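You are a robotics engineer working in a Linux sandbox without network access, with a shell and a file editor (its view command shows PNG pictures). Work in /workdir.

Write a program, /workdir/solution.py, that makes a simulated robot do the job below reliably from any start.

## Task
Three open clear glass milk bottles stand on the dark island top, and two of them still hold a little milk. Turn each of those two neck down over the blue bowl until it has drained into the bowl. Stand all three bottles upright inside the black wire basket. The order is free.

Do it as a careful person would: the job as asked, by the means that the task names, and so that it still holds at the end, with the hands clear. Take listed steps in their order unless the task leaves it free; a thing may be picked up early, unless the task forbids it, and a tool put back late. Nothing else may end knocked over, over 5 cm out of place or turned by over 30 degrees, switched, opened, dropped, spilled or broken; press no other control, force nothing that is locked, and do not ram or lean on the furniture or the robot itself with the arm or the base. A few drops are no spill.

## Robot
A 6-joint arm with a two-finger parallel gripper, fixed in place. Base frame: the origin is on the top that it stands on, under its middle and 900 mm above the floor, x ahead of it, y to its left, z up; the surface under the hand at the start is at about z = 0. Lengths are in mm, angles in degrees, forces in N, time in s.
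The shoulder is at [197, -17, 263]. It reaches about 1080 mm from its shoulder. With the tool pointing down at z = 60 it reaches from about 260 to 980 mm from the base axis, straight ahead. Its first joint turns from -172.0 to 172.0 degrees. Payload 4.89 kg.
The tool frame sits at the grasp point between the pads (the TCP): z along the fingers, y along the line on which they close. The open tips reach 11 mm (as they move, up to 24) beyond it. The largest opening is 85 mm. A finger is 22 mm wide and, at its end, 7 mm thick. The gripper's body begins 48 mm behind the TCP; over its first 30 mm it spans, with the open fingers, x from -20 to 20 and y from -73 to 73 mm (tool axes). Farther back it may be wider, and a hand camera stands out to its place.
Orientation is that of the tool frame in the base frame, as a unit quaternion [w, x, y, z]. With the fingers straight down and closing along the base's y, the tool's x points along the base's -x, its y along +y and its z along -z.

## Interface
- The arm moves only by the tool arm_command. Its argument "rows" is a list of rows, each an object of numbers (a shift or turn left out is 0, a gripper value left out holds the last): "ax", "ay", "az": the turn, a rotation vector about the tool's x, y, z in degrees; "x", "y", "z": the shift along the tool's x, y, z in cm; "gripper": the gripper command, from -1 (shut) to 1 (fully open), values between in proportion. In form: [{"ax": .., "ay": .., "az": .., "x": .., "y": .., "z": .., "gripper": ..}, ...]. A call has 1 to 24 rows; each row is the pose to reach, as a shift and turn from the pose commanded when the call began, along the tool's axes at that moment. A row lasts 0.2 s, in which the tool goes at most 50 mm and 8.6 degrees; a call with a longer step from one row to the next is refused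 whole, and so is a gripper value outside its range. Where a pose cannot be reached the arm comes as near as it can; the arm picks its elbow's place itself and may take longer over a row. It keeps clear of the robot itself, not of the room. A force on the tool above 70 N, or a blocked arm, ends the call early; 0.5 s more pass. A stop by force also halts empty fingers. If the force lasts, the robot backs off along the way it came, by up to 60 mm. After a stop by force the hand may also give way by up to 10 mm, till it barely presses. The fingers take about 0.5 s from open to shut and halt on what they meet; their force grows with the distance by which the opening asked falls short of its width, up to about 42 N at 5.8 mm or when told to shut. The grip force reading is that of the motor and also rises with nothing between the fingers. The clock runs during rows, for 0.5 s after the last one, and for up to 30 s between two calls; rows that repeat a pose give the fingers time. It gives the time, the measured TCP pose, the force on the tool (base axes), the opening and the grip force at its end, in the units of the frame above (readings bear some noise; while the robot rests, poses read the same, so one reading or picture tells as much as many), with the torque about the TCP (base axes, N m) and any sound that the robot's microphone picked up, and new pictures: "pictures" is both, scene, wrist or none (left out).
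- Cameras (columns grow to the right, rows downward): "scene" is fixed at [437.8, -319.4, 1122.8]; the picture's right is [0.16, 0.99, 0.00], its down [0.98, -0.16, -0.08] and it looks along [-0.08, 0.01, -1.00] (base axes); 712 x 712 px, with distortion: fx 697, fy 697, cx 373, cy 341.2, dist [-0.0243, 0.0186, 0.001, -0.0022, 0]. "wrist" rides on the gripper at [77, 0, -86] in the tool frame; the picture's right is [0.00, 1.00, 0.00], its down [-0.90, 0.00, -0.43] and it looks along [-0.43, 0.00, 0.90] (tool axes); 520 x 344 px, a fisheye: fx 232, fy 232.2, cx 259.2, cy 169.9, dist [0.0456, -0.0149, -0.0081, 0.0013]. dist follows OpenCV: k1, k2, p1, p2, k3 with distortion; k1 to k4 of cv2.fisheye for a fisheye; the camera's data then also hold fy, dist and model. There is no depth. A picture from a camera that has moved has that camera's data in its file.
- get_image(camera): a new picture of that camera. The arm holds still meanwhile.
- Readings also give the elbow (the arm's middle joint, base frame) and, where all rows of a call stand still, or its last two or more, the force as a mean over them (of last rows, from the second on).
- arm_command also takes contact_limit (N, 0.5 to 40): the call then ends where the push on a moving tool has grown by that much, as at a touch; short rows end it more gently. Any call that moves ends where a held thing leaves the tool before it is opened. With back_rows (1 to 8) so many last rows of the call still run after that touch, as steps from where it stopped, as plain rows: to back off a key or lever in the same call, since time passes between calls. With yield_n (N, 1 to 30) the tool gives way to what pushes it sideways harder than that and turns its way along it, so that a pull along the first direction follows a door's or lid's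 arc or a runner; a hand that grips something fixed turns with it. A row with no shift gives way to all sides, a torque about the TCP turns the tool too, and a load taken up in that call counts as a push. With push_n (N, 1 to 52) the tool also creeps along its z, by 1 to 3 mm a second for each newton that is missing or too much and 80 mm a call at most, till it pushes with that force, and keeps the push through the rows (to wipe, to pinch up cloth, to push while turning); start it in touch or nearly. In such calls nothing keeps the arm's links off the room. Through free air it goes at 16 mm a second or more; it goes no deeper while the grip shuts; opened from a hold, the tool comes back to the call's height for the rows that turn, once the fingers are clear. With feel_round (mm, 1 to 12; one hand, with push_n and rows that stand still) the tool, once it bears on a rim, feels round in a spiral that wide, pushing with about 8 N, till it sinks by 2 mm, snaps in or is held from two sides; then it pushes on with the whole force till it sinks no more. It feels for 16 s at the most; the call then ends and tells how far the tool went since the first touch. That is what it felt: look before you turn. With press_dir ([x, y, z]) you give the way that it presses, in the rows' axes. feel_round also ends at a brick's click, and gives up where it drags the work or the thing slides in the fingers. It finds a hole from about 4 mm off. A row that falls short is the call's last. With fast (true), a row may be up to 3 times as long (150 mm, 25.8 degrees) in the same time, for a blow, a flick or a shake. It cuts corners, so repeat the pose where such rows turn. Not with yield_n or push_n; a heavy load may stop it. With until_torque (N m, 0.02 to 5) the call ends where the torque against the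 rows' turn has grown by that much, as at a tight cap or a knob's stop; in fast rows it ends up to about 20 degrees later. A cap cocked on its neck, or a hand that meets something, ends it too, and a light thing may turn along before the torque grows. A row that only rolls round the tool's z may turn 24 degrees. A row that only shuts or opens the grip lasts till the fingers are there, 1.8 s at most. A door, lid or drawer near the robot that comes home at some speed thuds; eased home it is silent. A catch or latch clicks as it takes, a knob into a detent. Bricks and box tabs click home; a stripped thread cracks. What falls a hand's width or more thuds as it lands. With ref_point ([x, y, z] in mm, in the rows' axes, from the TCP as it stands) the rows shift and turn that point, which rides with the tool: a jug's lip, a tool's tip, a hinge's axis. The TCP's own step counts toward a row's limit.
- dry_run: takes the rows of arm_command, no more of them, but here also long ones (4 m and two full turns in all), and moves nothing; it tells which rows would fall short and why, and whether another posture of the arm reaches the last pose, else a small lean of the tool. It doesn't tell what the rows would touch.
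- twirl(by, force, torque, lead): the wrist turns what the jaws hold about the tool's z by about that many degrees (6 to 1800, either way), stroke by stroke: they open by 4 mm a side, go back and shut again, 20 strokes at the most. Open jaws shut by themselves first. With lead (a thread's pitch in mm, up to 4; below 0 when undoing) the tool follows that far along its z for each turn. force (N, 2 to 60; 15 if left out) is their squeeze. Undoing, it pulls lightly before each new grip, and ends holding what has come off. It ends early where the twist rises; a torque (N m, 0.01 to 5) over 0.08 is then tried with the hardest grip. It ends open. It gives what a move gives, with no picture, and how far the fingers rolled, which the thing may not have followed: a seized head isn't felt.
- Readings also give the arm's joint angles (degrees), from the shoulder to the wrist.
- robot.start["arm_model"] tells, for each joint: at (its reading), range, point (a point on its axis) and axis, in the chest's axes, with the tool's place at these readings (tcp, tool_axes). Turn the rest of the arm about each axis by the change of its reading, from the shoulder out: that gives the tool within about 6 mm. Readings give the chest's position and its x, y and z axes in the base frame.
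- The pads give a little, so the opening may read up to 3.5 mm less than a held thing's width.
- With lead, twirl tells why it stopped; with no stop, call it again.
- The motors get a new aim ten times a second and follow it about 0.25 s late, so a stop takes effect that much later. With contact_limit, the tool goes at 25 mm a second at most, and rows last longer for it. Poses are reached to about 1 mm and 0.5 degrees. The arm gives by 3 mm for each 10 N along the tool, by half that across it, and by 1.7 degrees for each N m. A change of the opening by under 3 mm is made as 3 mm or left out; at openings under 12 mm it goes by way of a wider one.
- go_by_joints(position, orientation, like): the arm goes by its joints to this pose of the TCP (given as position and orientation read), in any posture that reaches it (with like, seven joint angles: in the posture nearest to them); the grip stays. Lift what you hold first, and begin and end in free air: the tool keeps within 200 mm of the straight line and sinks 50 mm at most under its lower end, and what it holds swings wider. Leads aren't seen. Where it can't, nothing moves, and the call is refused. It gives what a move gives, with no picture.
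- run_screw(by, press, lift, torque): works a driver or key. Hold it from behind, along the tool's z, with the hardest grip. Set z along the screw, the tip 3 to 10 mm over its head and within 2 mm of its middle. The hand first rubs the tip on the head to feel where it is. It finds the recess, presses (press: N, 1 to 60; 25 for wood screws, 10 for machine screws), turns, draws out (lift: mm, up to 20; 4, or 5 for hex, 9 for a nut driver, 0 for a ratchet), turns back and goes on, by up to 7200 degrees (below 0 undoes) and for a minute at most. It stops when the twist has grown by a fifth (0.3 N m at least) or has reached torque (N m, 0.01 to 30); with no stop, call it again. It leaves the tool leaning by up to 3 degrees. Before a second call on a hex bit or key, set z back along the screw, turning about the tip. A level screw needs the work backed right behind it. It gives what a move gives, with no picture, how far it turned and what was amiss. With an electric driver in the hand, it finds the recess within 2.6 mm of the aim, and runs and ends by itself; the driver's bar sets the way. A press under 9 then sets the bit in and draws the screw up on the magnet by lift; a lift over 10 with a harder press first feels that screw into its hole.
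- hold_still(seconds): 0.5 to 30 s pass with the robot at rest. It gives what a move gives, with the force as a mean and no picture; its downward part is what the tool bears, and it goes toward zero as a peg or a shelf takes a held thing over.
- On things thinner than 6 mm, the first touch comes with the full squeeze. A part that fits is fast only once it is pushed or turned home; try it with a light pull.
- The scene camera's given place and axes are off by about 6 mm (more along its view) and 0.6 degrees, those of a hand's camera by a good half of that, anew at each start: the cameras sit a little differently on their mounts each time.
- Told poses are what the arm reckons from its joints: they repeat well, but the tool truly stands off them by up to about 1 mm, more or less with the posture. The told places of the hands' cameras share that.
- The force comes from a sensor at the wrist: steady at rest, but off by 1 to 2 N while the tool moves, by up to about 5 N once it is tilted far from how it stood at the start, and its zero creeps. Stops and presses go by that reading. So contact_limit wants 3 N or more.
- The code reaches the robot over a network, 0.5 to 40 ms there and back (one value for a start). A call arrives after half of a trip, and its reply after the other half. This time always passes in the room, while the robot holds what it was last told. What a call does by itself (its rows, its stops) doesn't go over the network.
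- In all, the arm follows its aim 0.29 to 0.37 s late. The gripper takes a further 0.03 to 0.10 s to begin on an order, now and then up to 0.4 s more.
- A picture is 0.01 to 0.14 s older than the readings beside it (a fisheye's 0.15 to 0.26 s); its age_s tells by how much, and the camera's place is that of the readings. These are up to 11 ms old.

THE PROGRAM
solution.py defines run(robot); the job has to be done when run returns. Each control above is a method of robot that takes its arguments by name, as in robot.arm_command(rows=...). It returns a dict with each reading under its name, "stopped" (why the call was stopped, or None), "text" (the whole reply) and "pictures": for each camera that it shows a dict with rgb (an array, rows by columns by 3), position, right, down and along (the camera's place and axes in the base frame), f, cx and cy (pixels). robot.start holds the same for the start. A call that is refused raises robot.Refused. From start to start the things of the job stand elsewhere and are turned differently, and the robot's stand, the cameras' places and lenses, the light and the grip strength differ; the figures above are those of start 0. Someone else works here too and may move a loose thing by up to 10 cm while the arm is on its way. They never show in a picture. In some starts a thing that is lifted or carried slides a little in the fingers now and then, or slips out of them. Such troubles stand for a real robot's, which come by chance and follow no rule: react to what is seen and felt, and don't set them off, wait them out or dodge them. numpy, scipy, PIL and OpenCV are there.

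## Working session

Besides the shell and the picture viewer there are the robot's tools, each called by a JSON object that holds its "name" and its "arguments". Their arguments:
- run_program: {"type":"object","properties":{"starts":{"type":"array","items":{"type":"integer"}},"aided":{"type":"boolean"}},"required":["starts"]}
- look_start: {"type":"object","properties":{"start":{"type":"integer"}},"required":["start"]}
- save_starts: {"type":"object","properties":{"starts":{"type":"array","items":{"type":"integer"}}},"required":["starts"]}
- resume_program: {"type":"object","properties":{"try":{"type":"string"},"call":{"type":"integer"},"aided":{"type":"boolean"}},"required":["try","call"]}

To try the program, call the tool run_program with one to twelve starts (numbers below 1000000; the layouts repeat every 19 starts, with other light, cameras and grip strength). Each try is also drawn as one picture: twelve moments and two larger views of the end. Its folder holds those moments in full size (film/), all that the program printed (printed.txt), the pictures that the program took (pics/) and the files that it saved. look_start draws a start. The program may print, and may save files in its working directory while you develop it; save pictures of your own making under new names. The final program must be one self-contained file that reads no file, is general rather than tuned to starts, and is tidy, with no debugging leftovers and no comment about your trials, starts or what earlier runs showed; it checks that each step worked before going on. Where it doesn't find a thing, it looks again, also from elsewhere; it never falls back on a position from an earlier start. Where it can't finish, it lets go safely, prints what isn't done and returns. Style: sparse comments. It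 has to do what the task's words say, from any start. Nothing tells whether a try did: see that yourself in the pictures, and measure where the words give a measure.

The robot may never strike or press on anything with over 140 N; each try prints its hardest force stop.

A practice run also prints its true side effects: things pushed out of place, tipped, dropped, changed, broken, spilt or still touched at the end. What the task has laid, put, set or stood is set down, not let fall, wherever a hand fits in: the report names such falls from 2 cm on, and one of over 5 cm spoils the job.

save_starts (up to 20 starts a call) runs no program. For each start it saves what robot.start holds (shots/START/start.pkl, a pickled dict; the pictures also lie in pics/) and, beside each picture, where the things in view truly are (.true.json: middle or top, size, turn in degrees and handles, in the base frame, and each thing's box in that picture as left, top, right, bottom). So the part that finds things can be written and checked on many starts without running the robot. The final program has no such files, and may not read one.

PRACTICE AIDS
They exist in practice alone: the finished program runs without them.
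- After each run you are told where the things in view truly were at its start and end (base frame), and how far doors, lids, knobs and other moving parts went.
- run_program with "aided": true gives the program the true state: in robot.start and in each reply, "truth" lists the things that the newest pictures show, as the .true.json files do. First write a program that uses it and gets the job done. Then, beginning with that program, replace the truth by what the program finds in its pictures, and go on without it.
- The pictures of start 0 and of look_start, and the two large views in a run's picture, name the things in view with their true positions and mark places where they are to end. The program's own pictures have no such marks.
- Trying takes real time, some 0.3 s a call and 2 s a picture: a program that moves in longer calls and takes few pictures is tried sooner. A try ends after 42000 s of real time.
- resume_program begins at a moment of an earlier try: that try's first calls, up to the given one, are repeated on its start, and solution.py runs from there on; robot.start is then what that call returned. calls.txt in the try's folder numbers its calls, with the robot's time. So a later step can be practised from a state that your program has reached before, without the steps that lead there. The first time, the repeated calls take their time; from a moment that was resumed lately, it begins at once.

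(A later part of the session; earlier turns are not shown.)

View /workdir/m0.png

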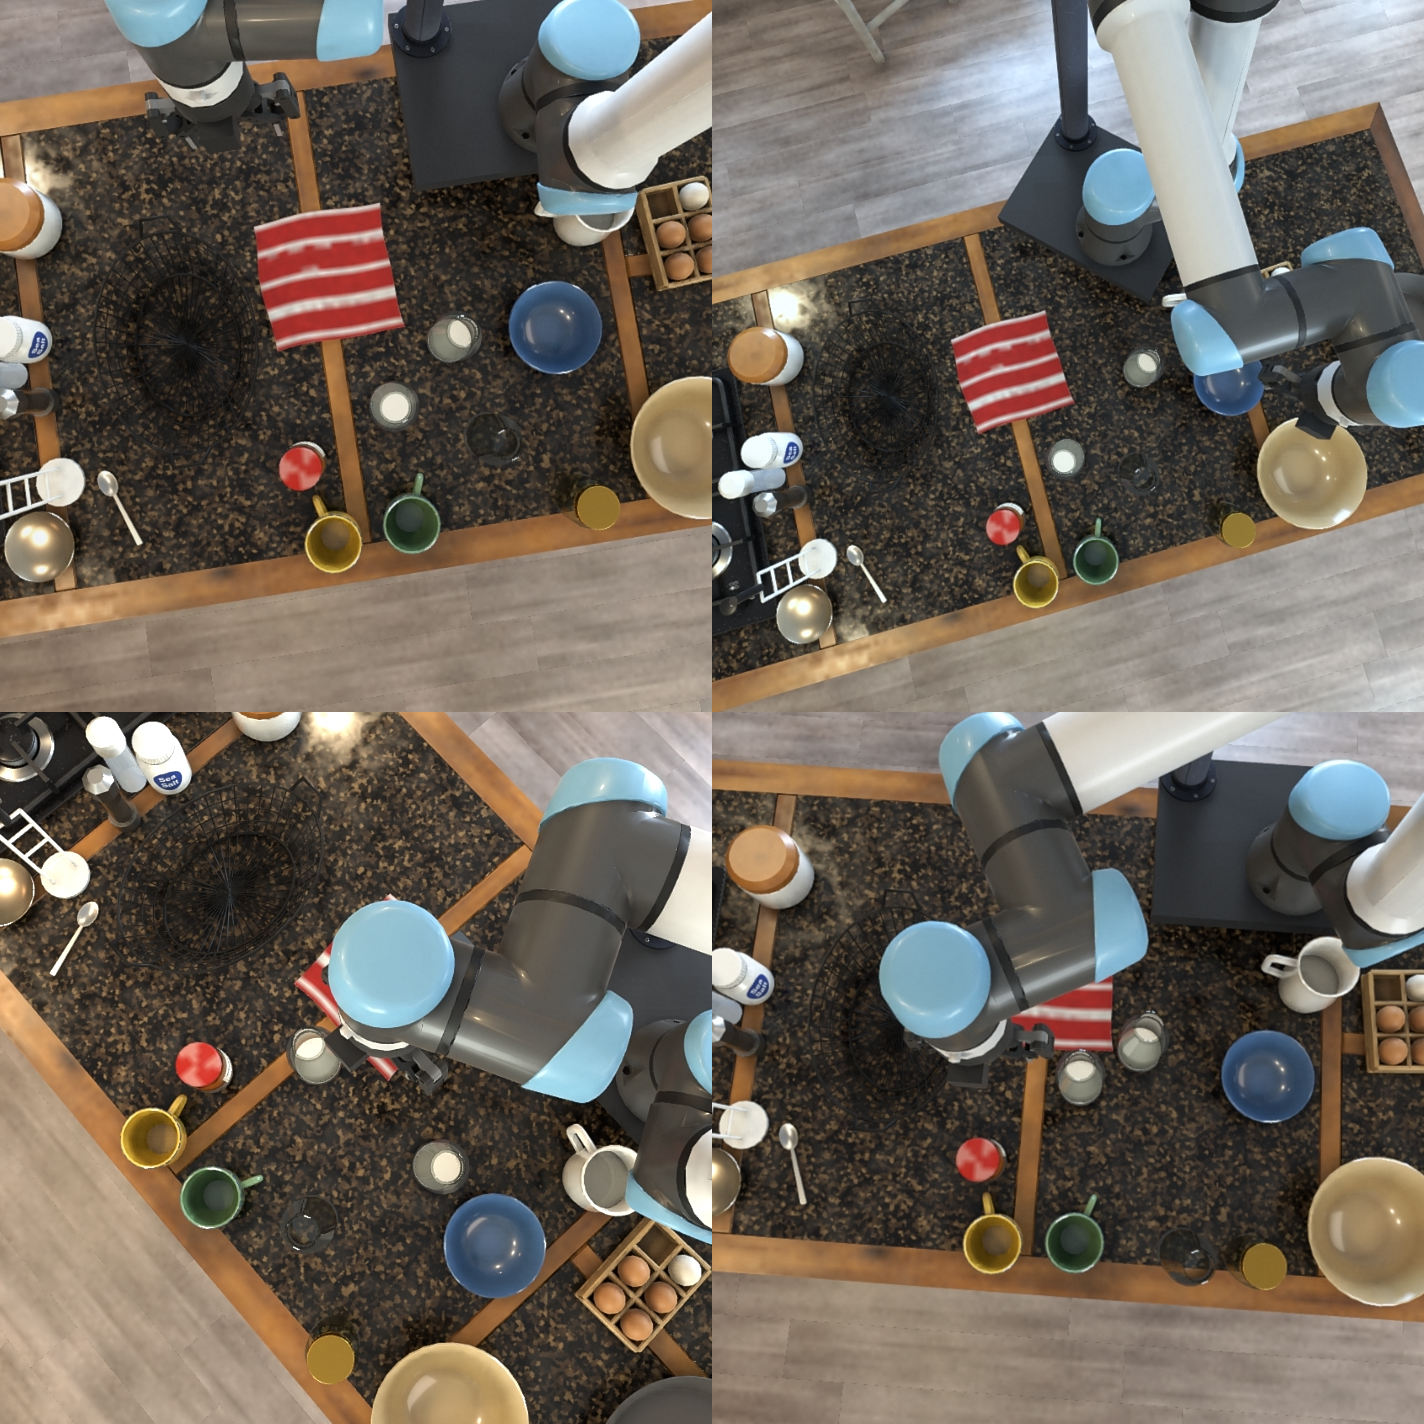

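View /workdir/m1.png

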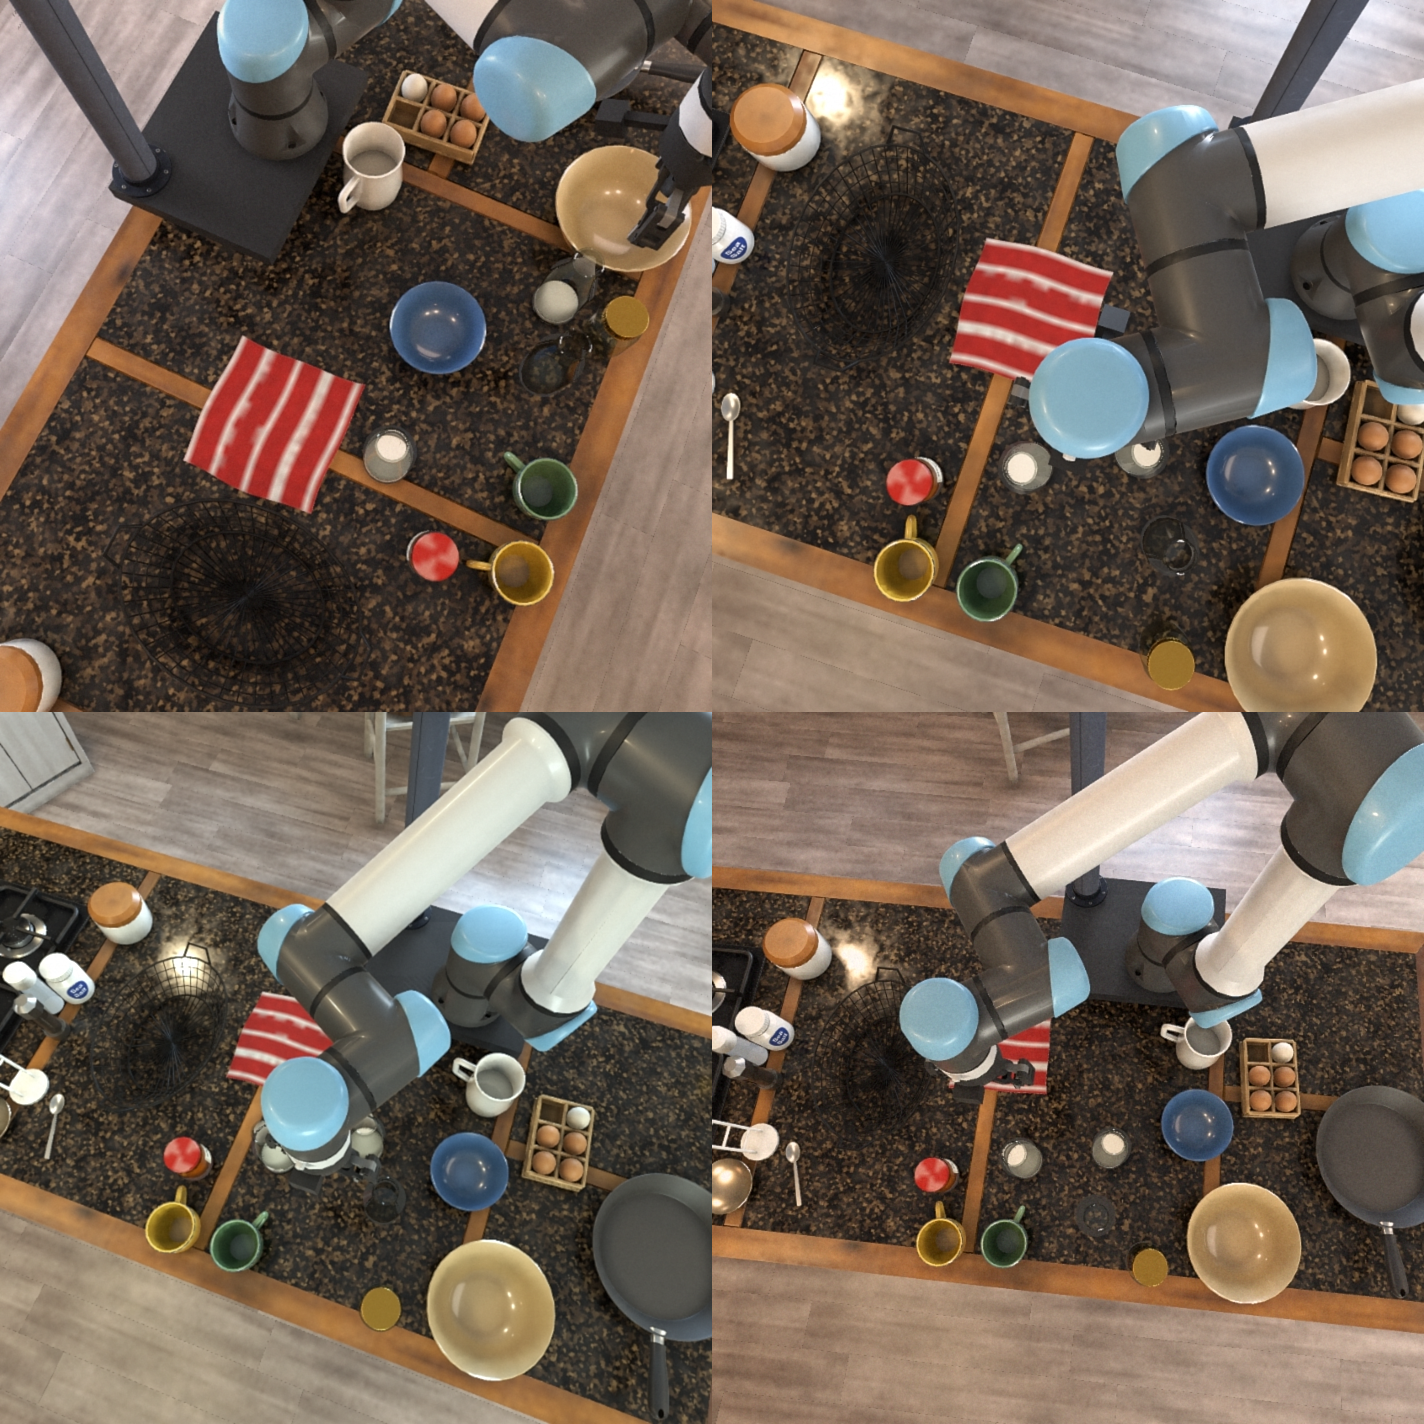

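View /workdir/m2.png

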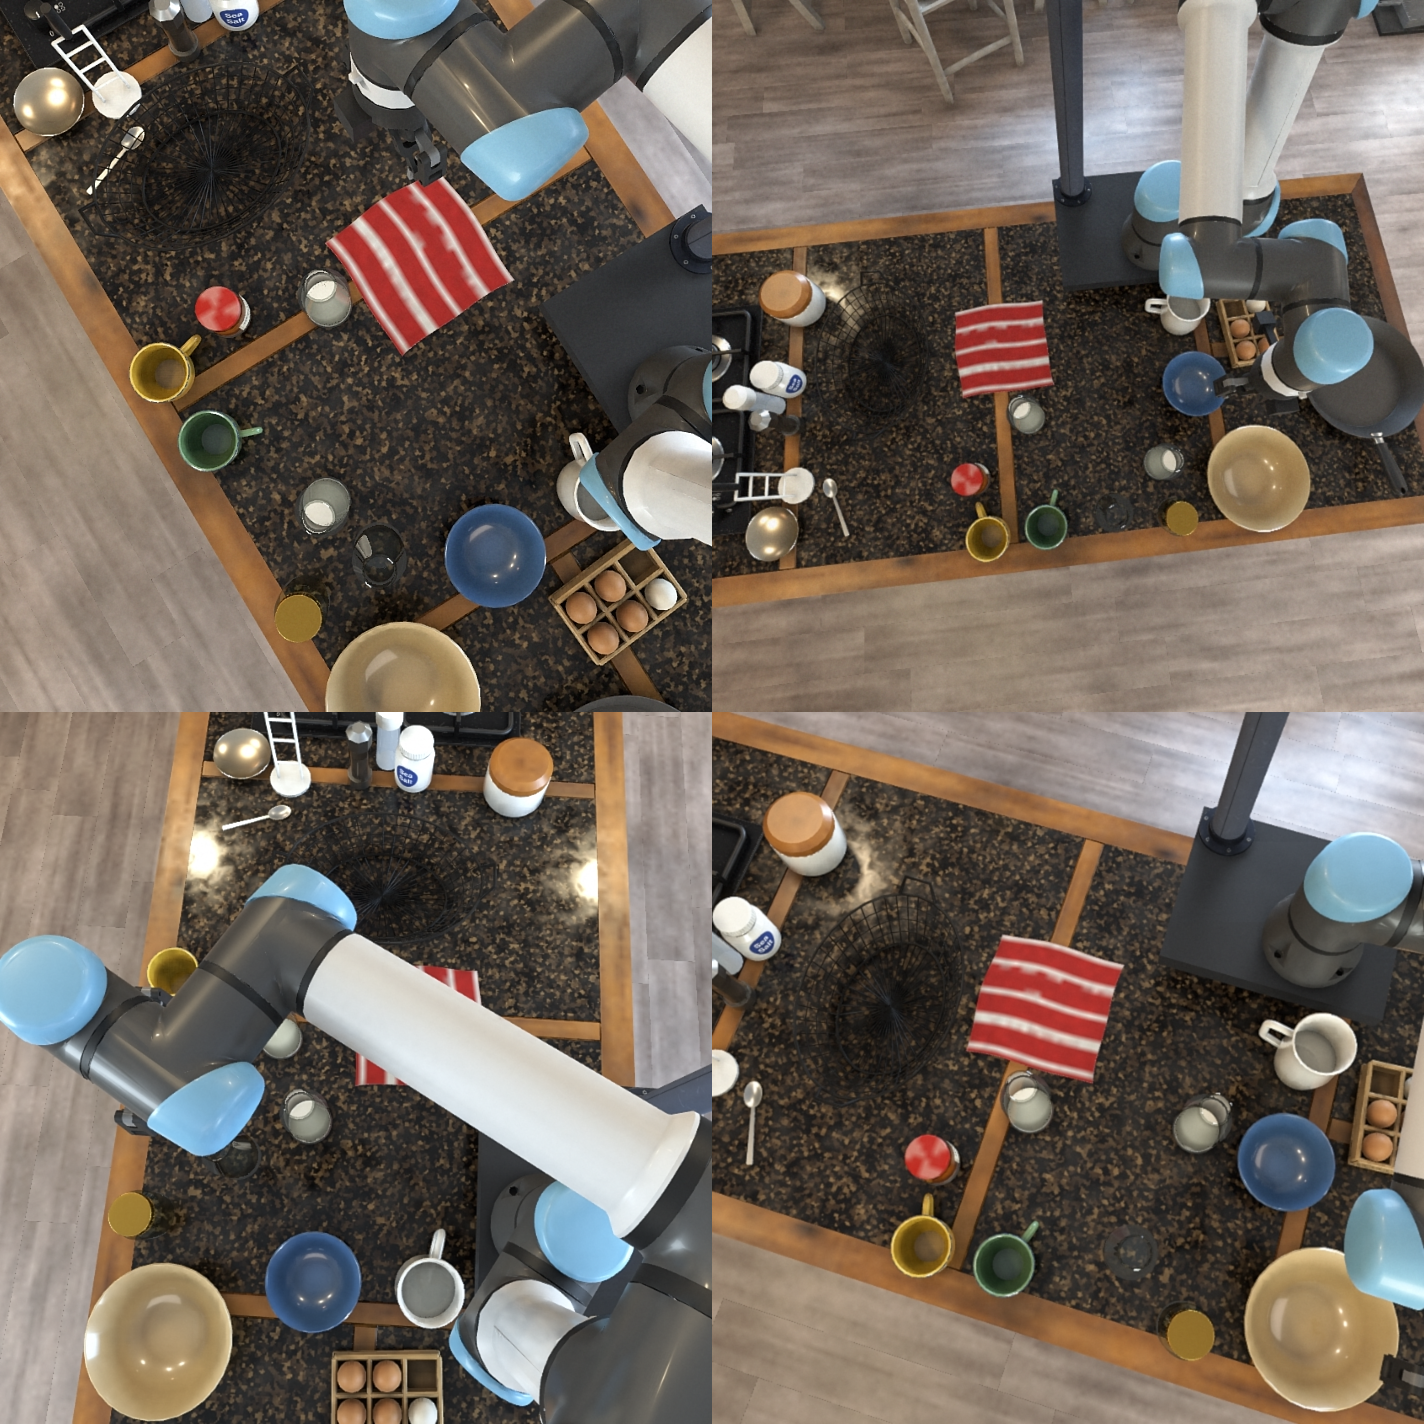

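View /workdir/m3.png

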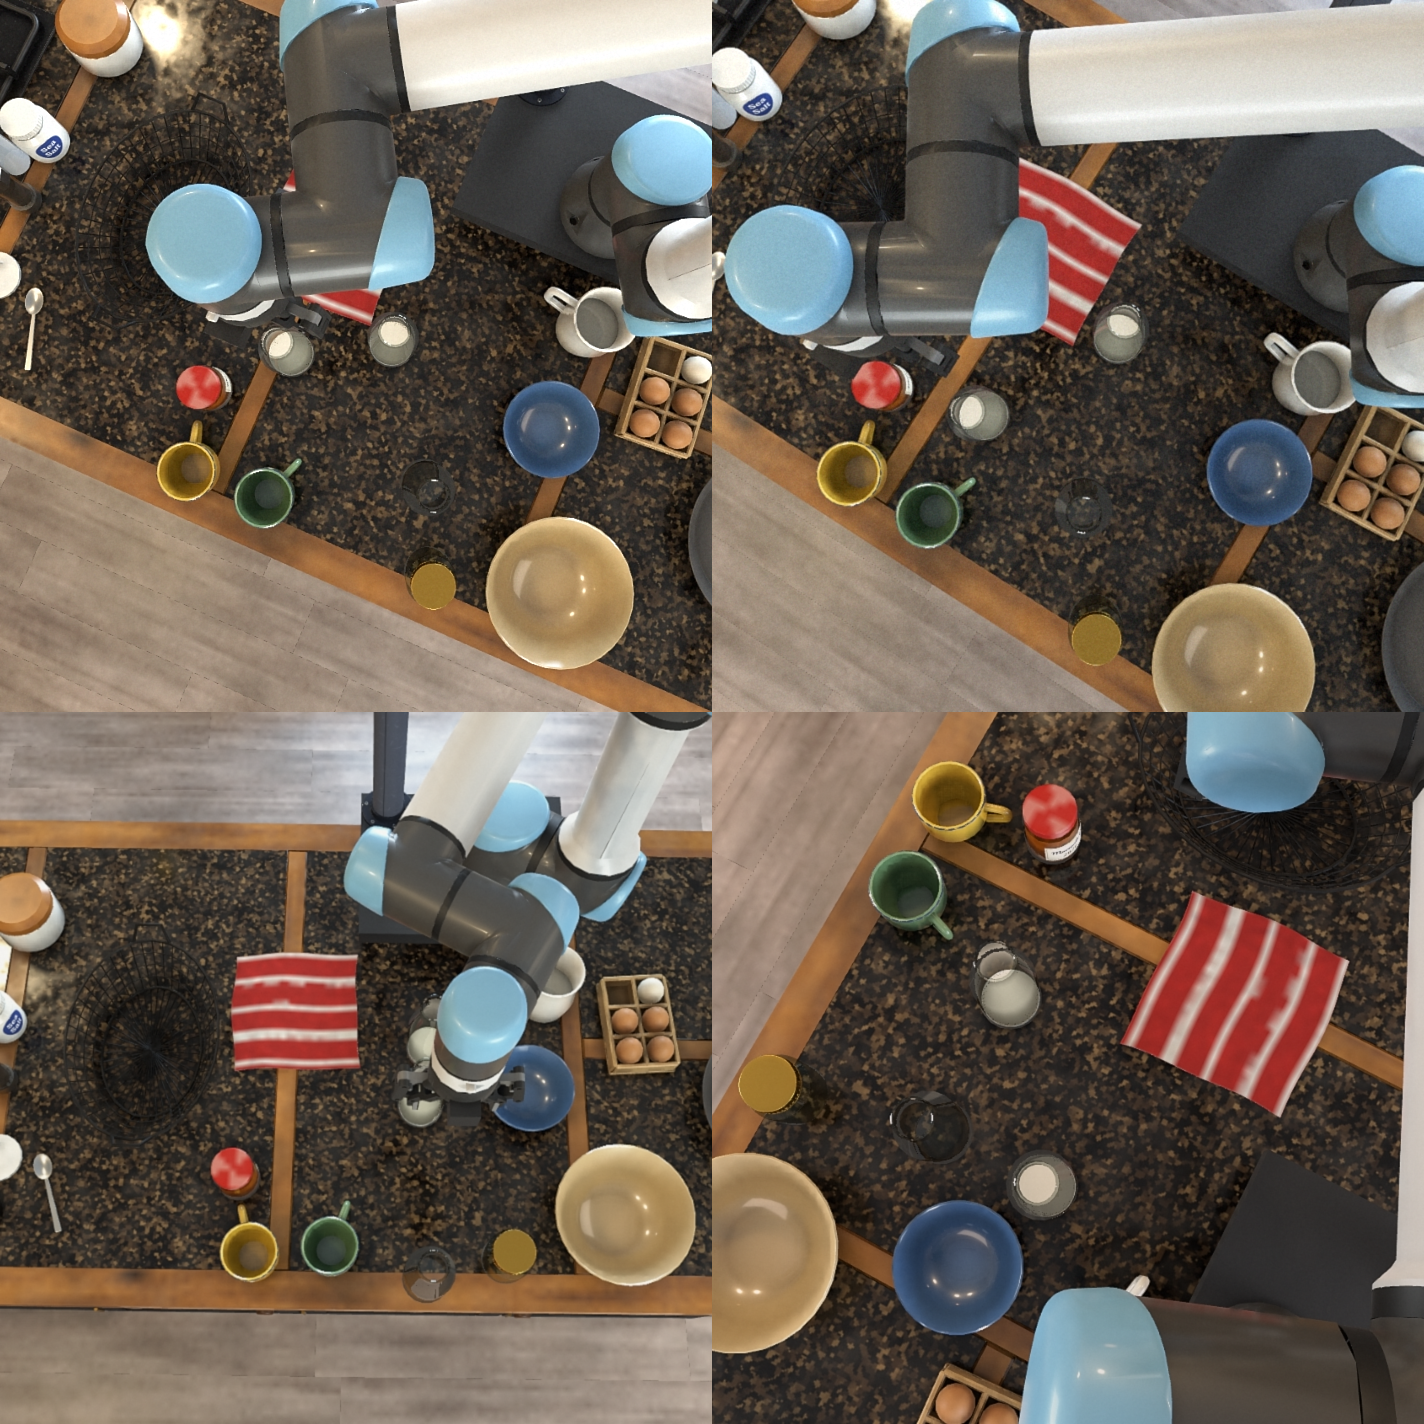

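View /workdir/m4.png

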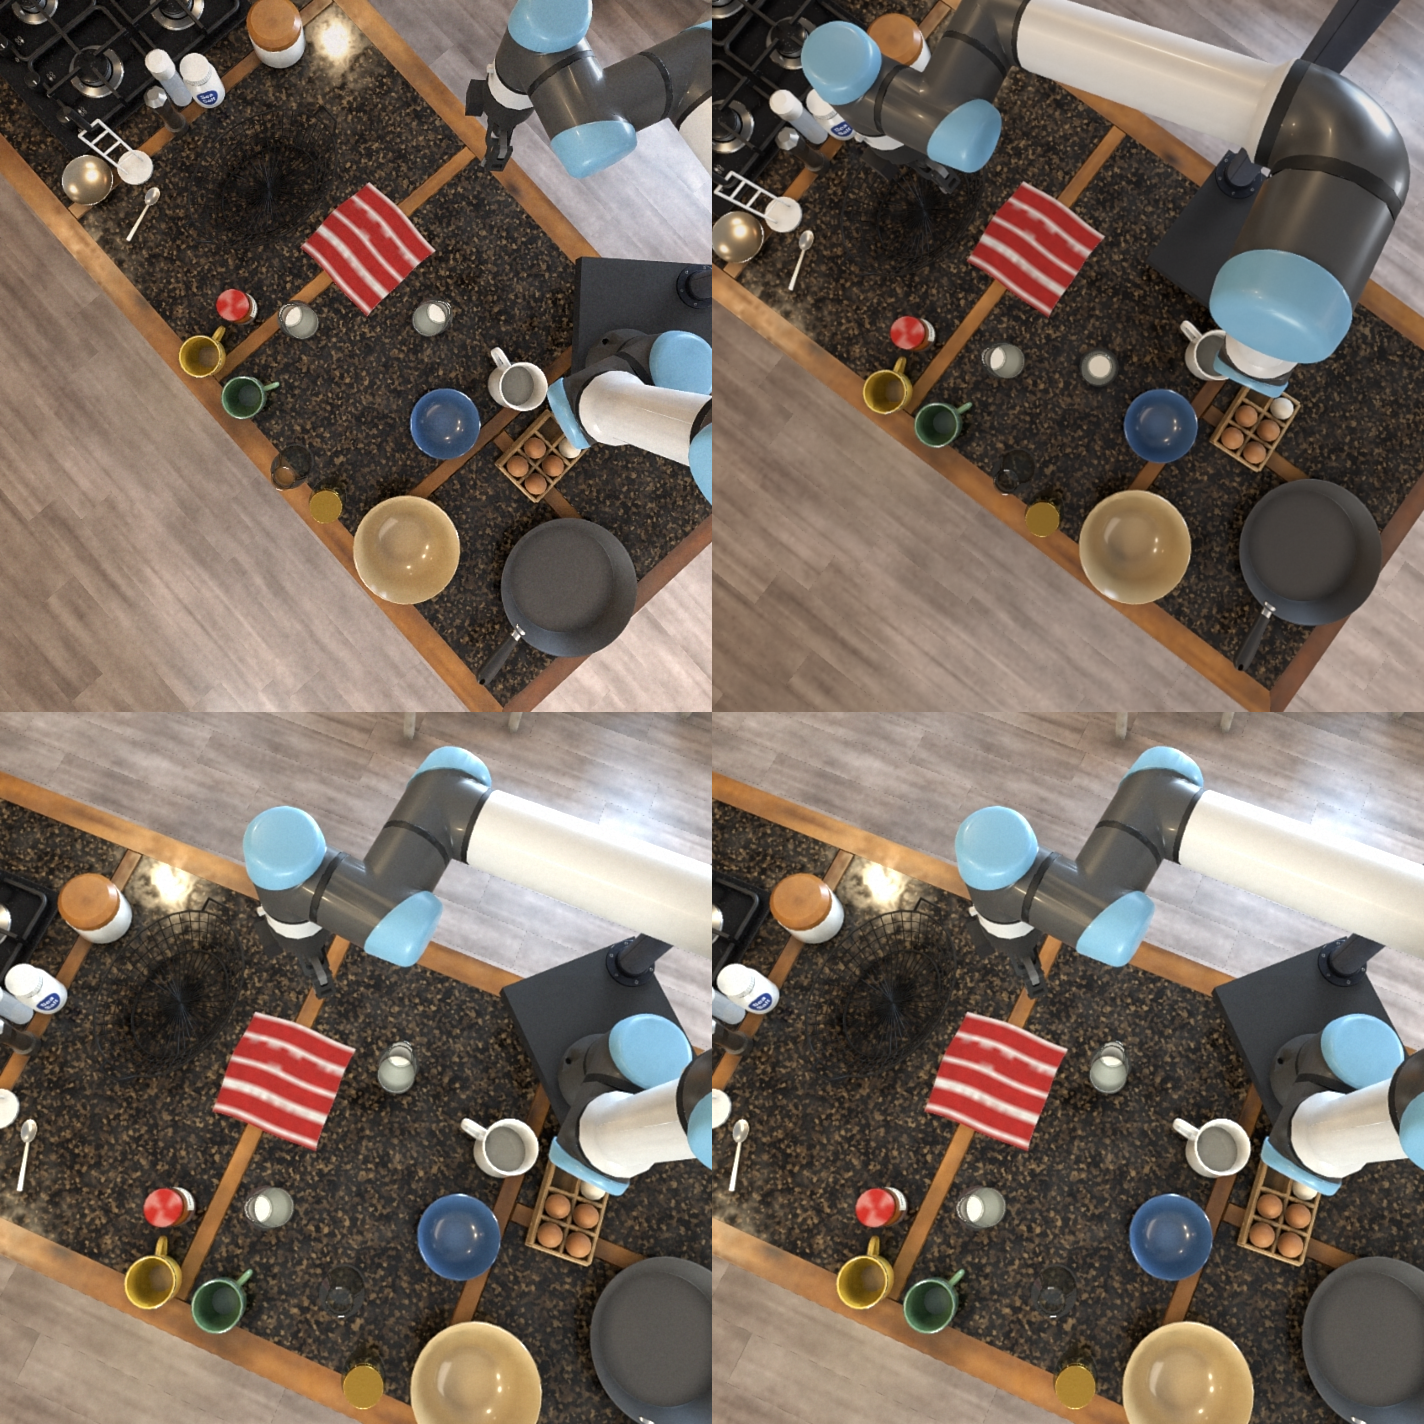

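```bash
cd /workdir; mkdir -p dev; cat > dev/z.py <<'E'
import pickle, json, numpy as np, cv2
d=pickle.load(open('shots/0/start.pkl','rb'))
im=d['pictures']['scene']['rgb'][:,:,::-1]
g=lambda a:(255*(a/255.)**0.6).astype(np.uint8)
a=cv2.resize(g(im[200:480,70:280]),None,fx=3,fy=3,interpolation=cv2.INTER_CUBIC)
b=cv2.resize(g(im[295:475,360:540]),(840,840),interpolation=cv2.INTER_CUBIC)
cv2.imwrite('dev/a.png',np.hstack([a,b]))
E
python3 dev/z.py; rm m?.png
```

```text
(no output)
```

View /workdir/dev/a.png

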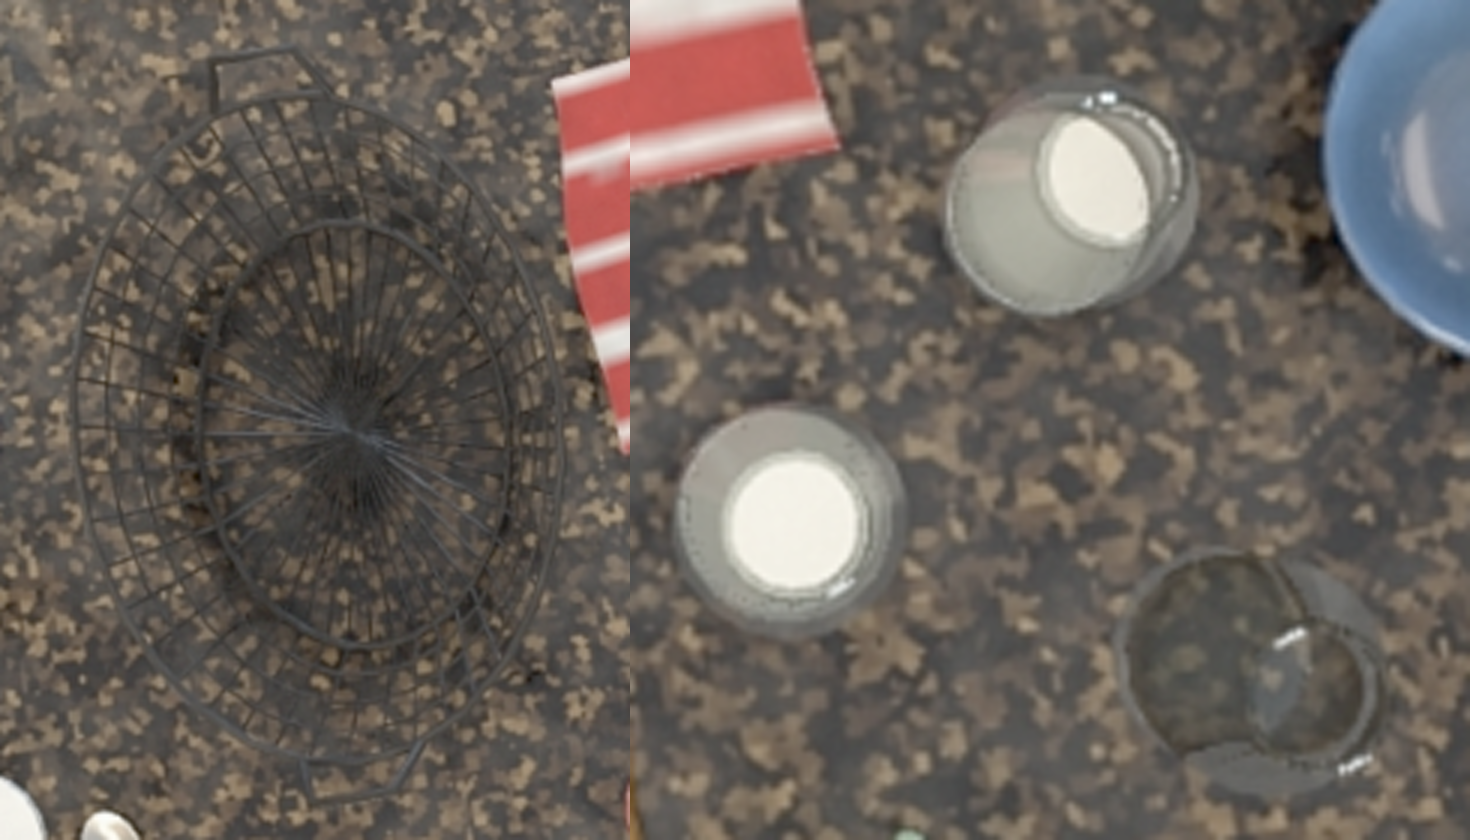

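```bash
cd /workdir; cat > dev/base.py <<'E'
import pickle
import numpy as np, cv2
from scipy.spatial.transform import Rotation as Rot

R0=np.diag([-1.,1.,-1.])
BASE=np.array([60.,0.,263.]); A2,A3,D4,D5,D6=425.,392.,134.,100.,242.1
def rx(a): return Rot.from_euler('x',a,degrees=True).as_matrix()
def ry(a): return Rot.from_euler('y',a,degrees=True).as_matrix()
def rz(a): return Rot.from_euler('z',a,degrees=True).as_matrix()
def fk(q):
    q1,q2,q3,q4,q5,q6=q
    s=lambda a:np.sin(np.radians(a)); c=lambda a:np.cos(np.radians(a))
    phi=q2+q3-q4
    R=rz(q1)@ry(phi)@rx(90-q5)@R0@rz(q6)
    loc=np.array([A2*s(q2)+A3*s(q2+q3)+D5*c(phi),D4,A2*c(q2)+A3*c(q2+q3)-D5*s(phi)])
    return BASE+rz(q1)@loc+D6*R[:,2],R
def ik(p,R):
    c=p-D6*R[:,2]-BASE
    r=np.hypot(c[0],c[1])
    if r<=D4: return None
    q1=np.degrees(np.arctan2(c[1],c[0])-np.arcsin(D4/r))
    M=rz(-q1)@R@R0
    beta=np.degrees(np.arcsin(np.clip(-M[1,2],-1,1)))
    phi=np.arctan2(M[0,2],M[2,2]); q6=-np.degrees(np.arctan2(M[1,0],M[1,1]))
    u=np.sqrt(r*r-D4*D4)-D5*np.cos(phi); v=c[2]+D5*np.sin(phi)
    k=(u*u+v*v-A2*A2-A3*A3)/(2*A2*A3)
    if abs(k)>1: return None
    q3=np.arccos(k); q2=np.arctan2(u,v)-np.arctan2(A3*np.sin(q3),A2+A3*k)
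    return np.array([q1,np.degrees(q2),np.degrees(q3),np.degrees(q2+q3-phi),90-beta,q6])
def tool_R(az,pitch,roll=0):
    # z heads toward az, pitch below level; camera on top
    return rz(az)@ry(pitch-90)@rz(180)@R0@rz(180)@rz(0) if False else rz(az)@ry(pitch)@np.array([[0,0,1],[0,-1,0],[1,0,0.]])@rz(roll)
class Arm:
    def __init__(s,robot):
        s.robot=robot; s.take(robot.start); s.cp,s.cR=s.p.copy(),s.R.copy(); s.grip=1.; s.log=[]
    def take(s,r):
        s.r=r; s.p=np.array(r['position'],float); w,x,y,z=r['orientation']; s.R=Rot.from_quat([x,y,z,w]).as_matrix()
        s.q=np.delete(np.array(r['joint angles'],float),2)
    def follow(s,poses,pictures=None,**kw):
        for i in range(0,len(poses),24):
            rows=[]
            for p,R in poses[i:i+24]:
                d=s.cR.T@(p-s.cp)/10; a=Rot.from_matrix(s.cR.T@R).as_rotvec(degrees=True)
                rows.append(dict(x=d[0],y=d[1],z=d[2],ax=a[0],ay=a[1],az=a[2],gripper=s.grip))
            k=dict(kw)
            if pictures and i+24>=len(poses): k['pictures']=pictures
            r=s.robot.arm_command(rows=[{a:float(b) for a,b in w.items()} for w in rows],**k); s.take(r)
            s.cp,s.cR=poses[min(i+24,len(poses))-1]
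            if r['stopped']:
                print('STOP',r['text']); s.cp,s.cR=s.p.copy(),s.R.copy(); return r
        return r
    def line(s,p,R=None,step=40,turn=7,**kw):
        p=np.array(p,float); R=s.cR if R is None else R
        a=Rot.from_matrix(s.cR.T@R).as_rotvec()
        n=int(max(1,np.ceil(np.linalg.norm(p-s.cp)/step),np.ceil(np.degrees(np.linalg.norm(a))/turn)))
        return s.follow([(s.cp+(p-s.cp)*t,s.cR@Rot.from_rotvec(a*t).as_matrix()) for t in np.arange(1,n+1)/n],**kw)
    def joint(s,p,R,**kw):
        q0=ik(s.cp,s.cR); q1=ik(np.array(p,float),R)
        for n in range(1,200):
            P=[fk(q0+(q1-q0)*t) for t in np.arange(0,n+1)/n]
            if all(np.linalg.norm(a[0]-b[0])<45 and Rot.from_matrix(a[1].T@b[1]).magnitude()<np.radians(7.5) for a,b in zip(P,P[1:])): break
        return s.follow(P[1:],**kw)
    def keep(s,tag,r=None):
        r=r or s.r
        s.log.append(dict(tag=tag,**{k:v for k,v in r.items()}))
    def dump(s): pickle.dump(s.log,open('log.pkl','wb'))
E
cat > dev/ex1.py <<'E'
def run(robot):
    A=Arm(robot)
    print(A.q,ik(A.p,A.R),fk(A.q)[0])
    T=robot.start['truth']; print(T)
    things=T['things'] if isinstance(T,dict) else T
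    B=[np.array(t['centre']) for t in things if 'bottle' in t['name']]
    def st(tag):
        print(tag,A.p,np.round(A.p-A.cp,1),A.q,np.round(ik(A.cp,A.cR),1),A.r['ft_force'],A.r['clock']); A.keep(tag)
    A.joint([325,-610,300],rz(-60)@R0,pictures='both'); st('basket')
    A.joint([560,-160,330],R0,pictures='both'); st('top')
    e=B[2]
    for az,pitch,back,z in [(90,45,120,330),(90,25,200,260),(90,20,110,205),(120,20,110,205)]:
        R=tool_R(az,pitch)
        p=np.array([e[0],e[1],z])-back*np.array([np.cos(np.radians(az)),np.sin(np.radians(az)),0])
        p[2]=max(p[2],235)
        A.joint(p,R,pictures='both'); st(f'side{az}_{pitch}')
    print(A.r['text'])
    A.dump()
E
cat dev/base.py dev/ex1.py > solution.py; python3 -c "
from solution import *
print(tool_R(90,20).round(2), np.linalg.det(tool_R(0,0)), tool_R(0,90).round(2))
q=np.array([-97.2, -9.7, 107.4, 97.7, 90.0, -97.2]); p,R=fk(q); print(p,R.round(2),ik(p,R))
q=np.array([-37.2, 9.7, 107.4, 37.7, 40.0, 67.2]); p,R=fk(q); print(ik(p,R))
for az,pitch,back,z in [(90,45,120,330),(90,25,200,260),(90,20,110,235),(120,20,110,235)]:
    print(ik(np.array([541,-160,z])-back*np.array([np.cos(np.radians(az)),np.sin(np.radians(az)),0]),tool_R(az,pitch)))
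"
```

```text
[[ 0.    1.    0.  ]
 [ 0.34 -0.    0.94]
 [ 0.94  0.   -0.34]] 1.0 [[ 1.  0.  0.]
 [ 0. -1.  0.]
 [ 0.  0. -1.]]
[ 140.69728059 -430.36503594  387.30138968] [[-1.  0.  0.]
 [-0.  1.  0.]
 [ 0.  0. -1.]] [-97.2  -9.7 107.4  97.7  90.  -97.2]
[-37.2   9.7 107.4  37.7  40.   67.2]
[-54.89174122  25.77984251  76.17386095  62.66824343  66.00396027
  26.43267165]
[-60.55238298  47.7116459   56.84049834  42.72074856  63.54044645
  13.41965297]
[-57.13138528  42.15183756  73.30980046  48.89068007  59.33718547
  12.46189864]
[-44.58631381  58.0211207   43.26614953  31.97129797  75.53683599
   5.3868313 ]
```

{"name": "run_program", "arguments": {"starts": [0], "aided": true}}

```text
start 0: the program ran to its end; ended at 14 s after 6 calls; force stops 0; side effects: none; picture: runs/002_start0/film.png
truly, at the start (base frame, mm): capped milk bottle middle [383.0, -194.0, 95.0], turned -90.0 degrees; soup bowl middle [390.0, -35.0, 30.0], turned 106.0 degrees; wire basket top [325.0, -610.0, 4.0], turned -180.0 degrees; capped milk bottle middle [470.0, -300.0, 95.0], turned -180.0 degrees; capped milk bottle middle [541.0, -160.0, 95.0], turned 82.0 degrees; dish cloth middle [248.0, -372.0, 1.0], its own corners [[350.0, -260.0, 3.0], [142.0, -269.0, 1.0], [150.0, -478.0, 1.0], [358.0, -469.0, 2.0]], 100% lying open; wire basket middle [325.0, -610.0, 52.0], turned -180.0 degrees
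truly, at the end (base frame, mm): capped milk bottle middle [383.0, -194.0, 95.0], turned -90.0 degrees; soup bowl middle [390.0, -35.0, 30.0], turned 106.0 degrees; wire basket top [325.0, -610.0, 4.0], turned -180.0 degrees; capped milk bottle middle [470.0, -300.0, 95.0], turned -180.0 degrees; capped milk bottle middle [541.0, -160.0, 95.0], turned 82.0 degrees; breakfast cup middle [634.0, -294.0, 33.0], turned 160.0 degrees; jar lid middle [660.0, -30.0, 99.0], turned -180.0 degrees; breakfast cup middle [643.0, -424.0, 33.0], turned -165.0 degrees; preserve jar middle [540.0, -450.0, 46.0], turned -110.0 degrees; empty jar middle [660.0, -30.0, 52.0], turned -180.0 degrees; dish cloth middle [248.0, -372.0, 1.0], its own corners [[350.0, -260.0, 3.0], [142.0, -269.0, 1.0], [150.0, -478.0, 1.0], [358.0, -469.0, 2.0]], 100% lying open; batter bowl middle [600.0, 140.0, 46.0], turned -180.0 degrees
truly, parts that move: pepper mill top turns from 0 (shut) to 360 (open) degrees: -0 at the start, -0 to -0 on the way, -0 at the end
53611  97.77151186  90.
 -97.13936494] [ 140.69728059 -430.36503594  387.30138968]
[{'name': 'capped milk bottle', 'centre': [383.0, -194.0, 95.0], 'size': [74.0, 74.0, 190.0], 'yaw': -90.0, 'tilt': 0, 'foot_top_z': [0.0, 190.0]}, {'name': 'soup bowl', 'centre': [390.0, -35.0, 30.0], 'size': [144.0, 137.0, 59.0], 'yaw': 106.0, 'tilt': 0, 'foot_top_z': [0.0, 60.0]}, {'name': 'wire basket', 'top': [325.0, -610.0, 4.0], 'size': [180.0, 120.0], 'yaw': -180.0}, {'name': 'capped milk bottle', 'centre': [470.0, -300.0, 95.0], 'size': [74.0, 74.0, 190.0], 'yaw': -180.0, 'tilt': 0, 'foot_top_z': [0.0, 190.0]}, {'name': 'capped milk bottle', 'centre': [541.0, -160.0, 95.0], 'size': [74.0, 74.0, 190.0], 'yaw': 82.0, 'tilt': 0, 'foot_top_z': [0.0, 190.0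]}, {'name': 'dish cloth', 'centre': [248.0, -372.0, 1.0], 'corners': [[150.0, -478.0, 1.0], [358.0, -469.0, 2.0], [350.0, -260.0, 3.0], [142.0, -269.0, 1.0]], 'top_z': 3.0, 'own_corners': [[350.0, -260.0, 3.0], [142.0, -269.0, 1.0], [150.0, -478.0, 1.0], [358.0, -469.0, 2.0]], 'lies_open': 1.0}, {'name': 'wire basket', 'centre': [325.0, -610.0, 52.0], 'size': [380.0, 233.0, 105.0], 'yaw': -180.0, 'tilt': 0, 'foot_top_z': [0.0, 105.0]}]
basket [ 324.6 -609.9  300.3] [-0.4  0.1  0.3] [-78.1  24.4  81.5 105.6  90.2 -18.2] [-78.1  24.3  81.8 106.   90.  -18.1] [-0.1, 0.5, 0.0] 2.5
top [ 560.1 -159.4  330.1] [0.1 0.6 0.1] [-32.5   4.4 102.6 107.1  89.9 -32.5] [-32.5   4.4 102.6 107.   90.  -32.5] [0.0, -0.4, -0.3] 5.9
side90_45 [ 540.6 -279.7  330.1] [-0.4  0.3  0.1] [-54.9  25.7  76.3  62.8  66.   26.5] [-54.9  25.8  76.2  62.7  66.   26.4] [-0.8, 0.5, -1.0] 9.5
side90_25 [ 540.8 -359.7  260.3] [-0.2  0.3  0.3] [-60.6  47.5  57.2  43.   63.5  13.5] [-60.6  47.7  56.8  42.7  63.5  13.4] [0.2, 1.1, -0.8] 10.9
side90_20 [ 540.6 -269.8  235.5] [-0.4  0.2  0.5] [-57.2  42.   73.5  49.   59.4  12.7] [-57.1  42.2  73.3  48.9  59.3  12.5] [0.4, 1.1, -0.6] 12.2
side120_20 [ 596.2 -254.5  235.3] [0.2 0.8 0.3] [-44.5  58.   43.3  31.9  75.6   5.3] [-44.6  58.   43.3  32.   75.5   5.4] [-1.0, 2.0, -1.8] 14.0
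clock: 14.0
position: [596.2, -254.5, 235.3]
orientation: [-0.497, 0.409, 0.709, 0.287]
ft_force: [-1.0, 2.0, -1.8]
moment: [0.13, 0.06, -0.01]
gripper_width: 85.2
finger_force: 0.1
joint angles: [-44.5, 58.0, 0.0, 43.3, 31.9, 75.6, 5.3]
elbow: [322.2, -248.0, 487.9]
joints allow a turn about the tool's z of: [170.0, -180.0]
chest position: [-0.1, -0.2, 263.1]
chest axes: [[1.0, 0.0001, 0.0], [-0.0001, 1.0, 0.0], [0.0, 0.0, 1.0]]
```

```bash
cd /workdir; ls runs/002_start0 runs/002_start0/pics; cat > dev/z.py <<'E'
import pickle, json, numpy as np, cv2
L=pickle.load(open('runs/002_start0/log.pkl','rb'))
g=lambda a:(255*(a/255.)**0.7).astype(np.uint8)
ims=[cv2.resize(g(l['pictures']['wrist']['rgb'][:,:,::-1]),None,fx=1.5,fy=1.5,interpolation=cv2.INTER_CUBIC) for l in L]
cv2.imwrite('dev/a.png',np.vstack([np.hstack(ims[i:i+2]) for i in (0,2,4)]))
E
python3 dev/z.py
```

```text
runs/002_start0:
calls.txt
film
film.png
log.pkl
pics
printed.txt
solution.py

runs/002_start0/pics:
000_scene.json
000_scene.png
000_wrist.json
000_wrist.png
001_scene.json
001_scene.png
001_wrist.json
001_wrist.png
002_scene.json
002_scene.png
002_wrist.json
002_wrist.png
003_scene.json
003_scene.png
003_wrist.json
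003_wrist.png
004_scene.json
004_scene.png
004_wrist.json
004_wrist.png
005_scene.json
005_scene.png
005_wrist.json
005_wrist.png
006_scene.json
006_scene.png
006_wrist.json
006_wrist.png
```

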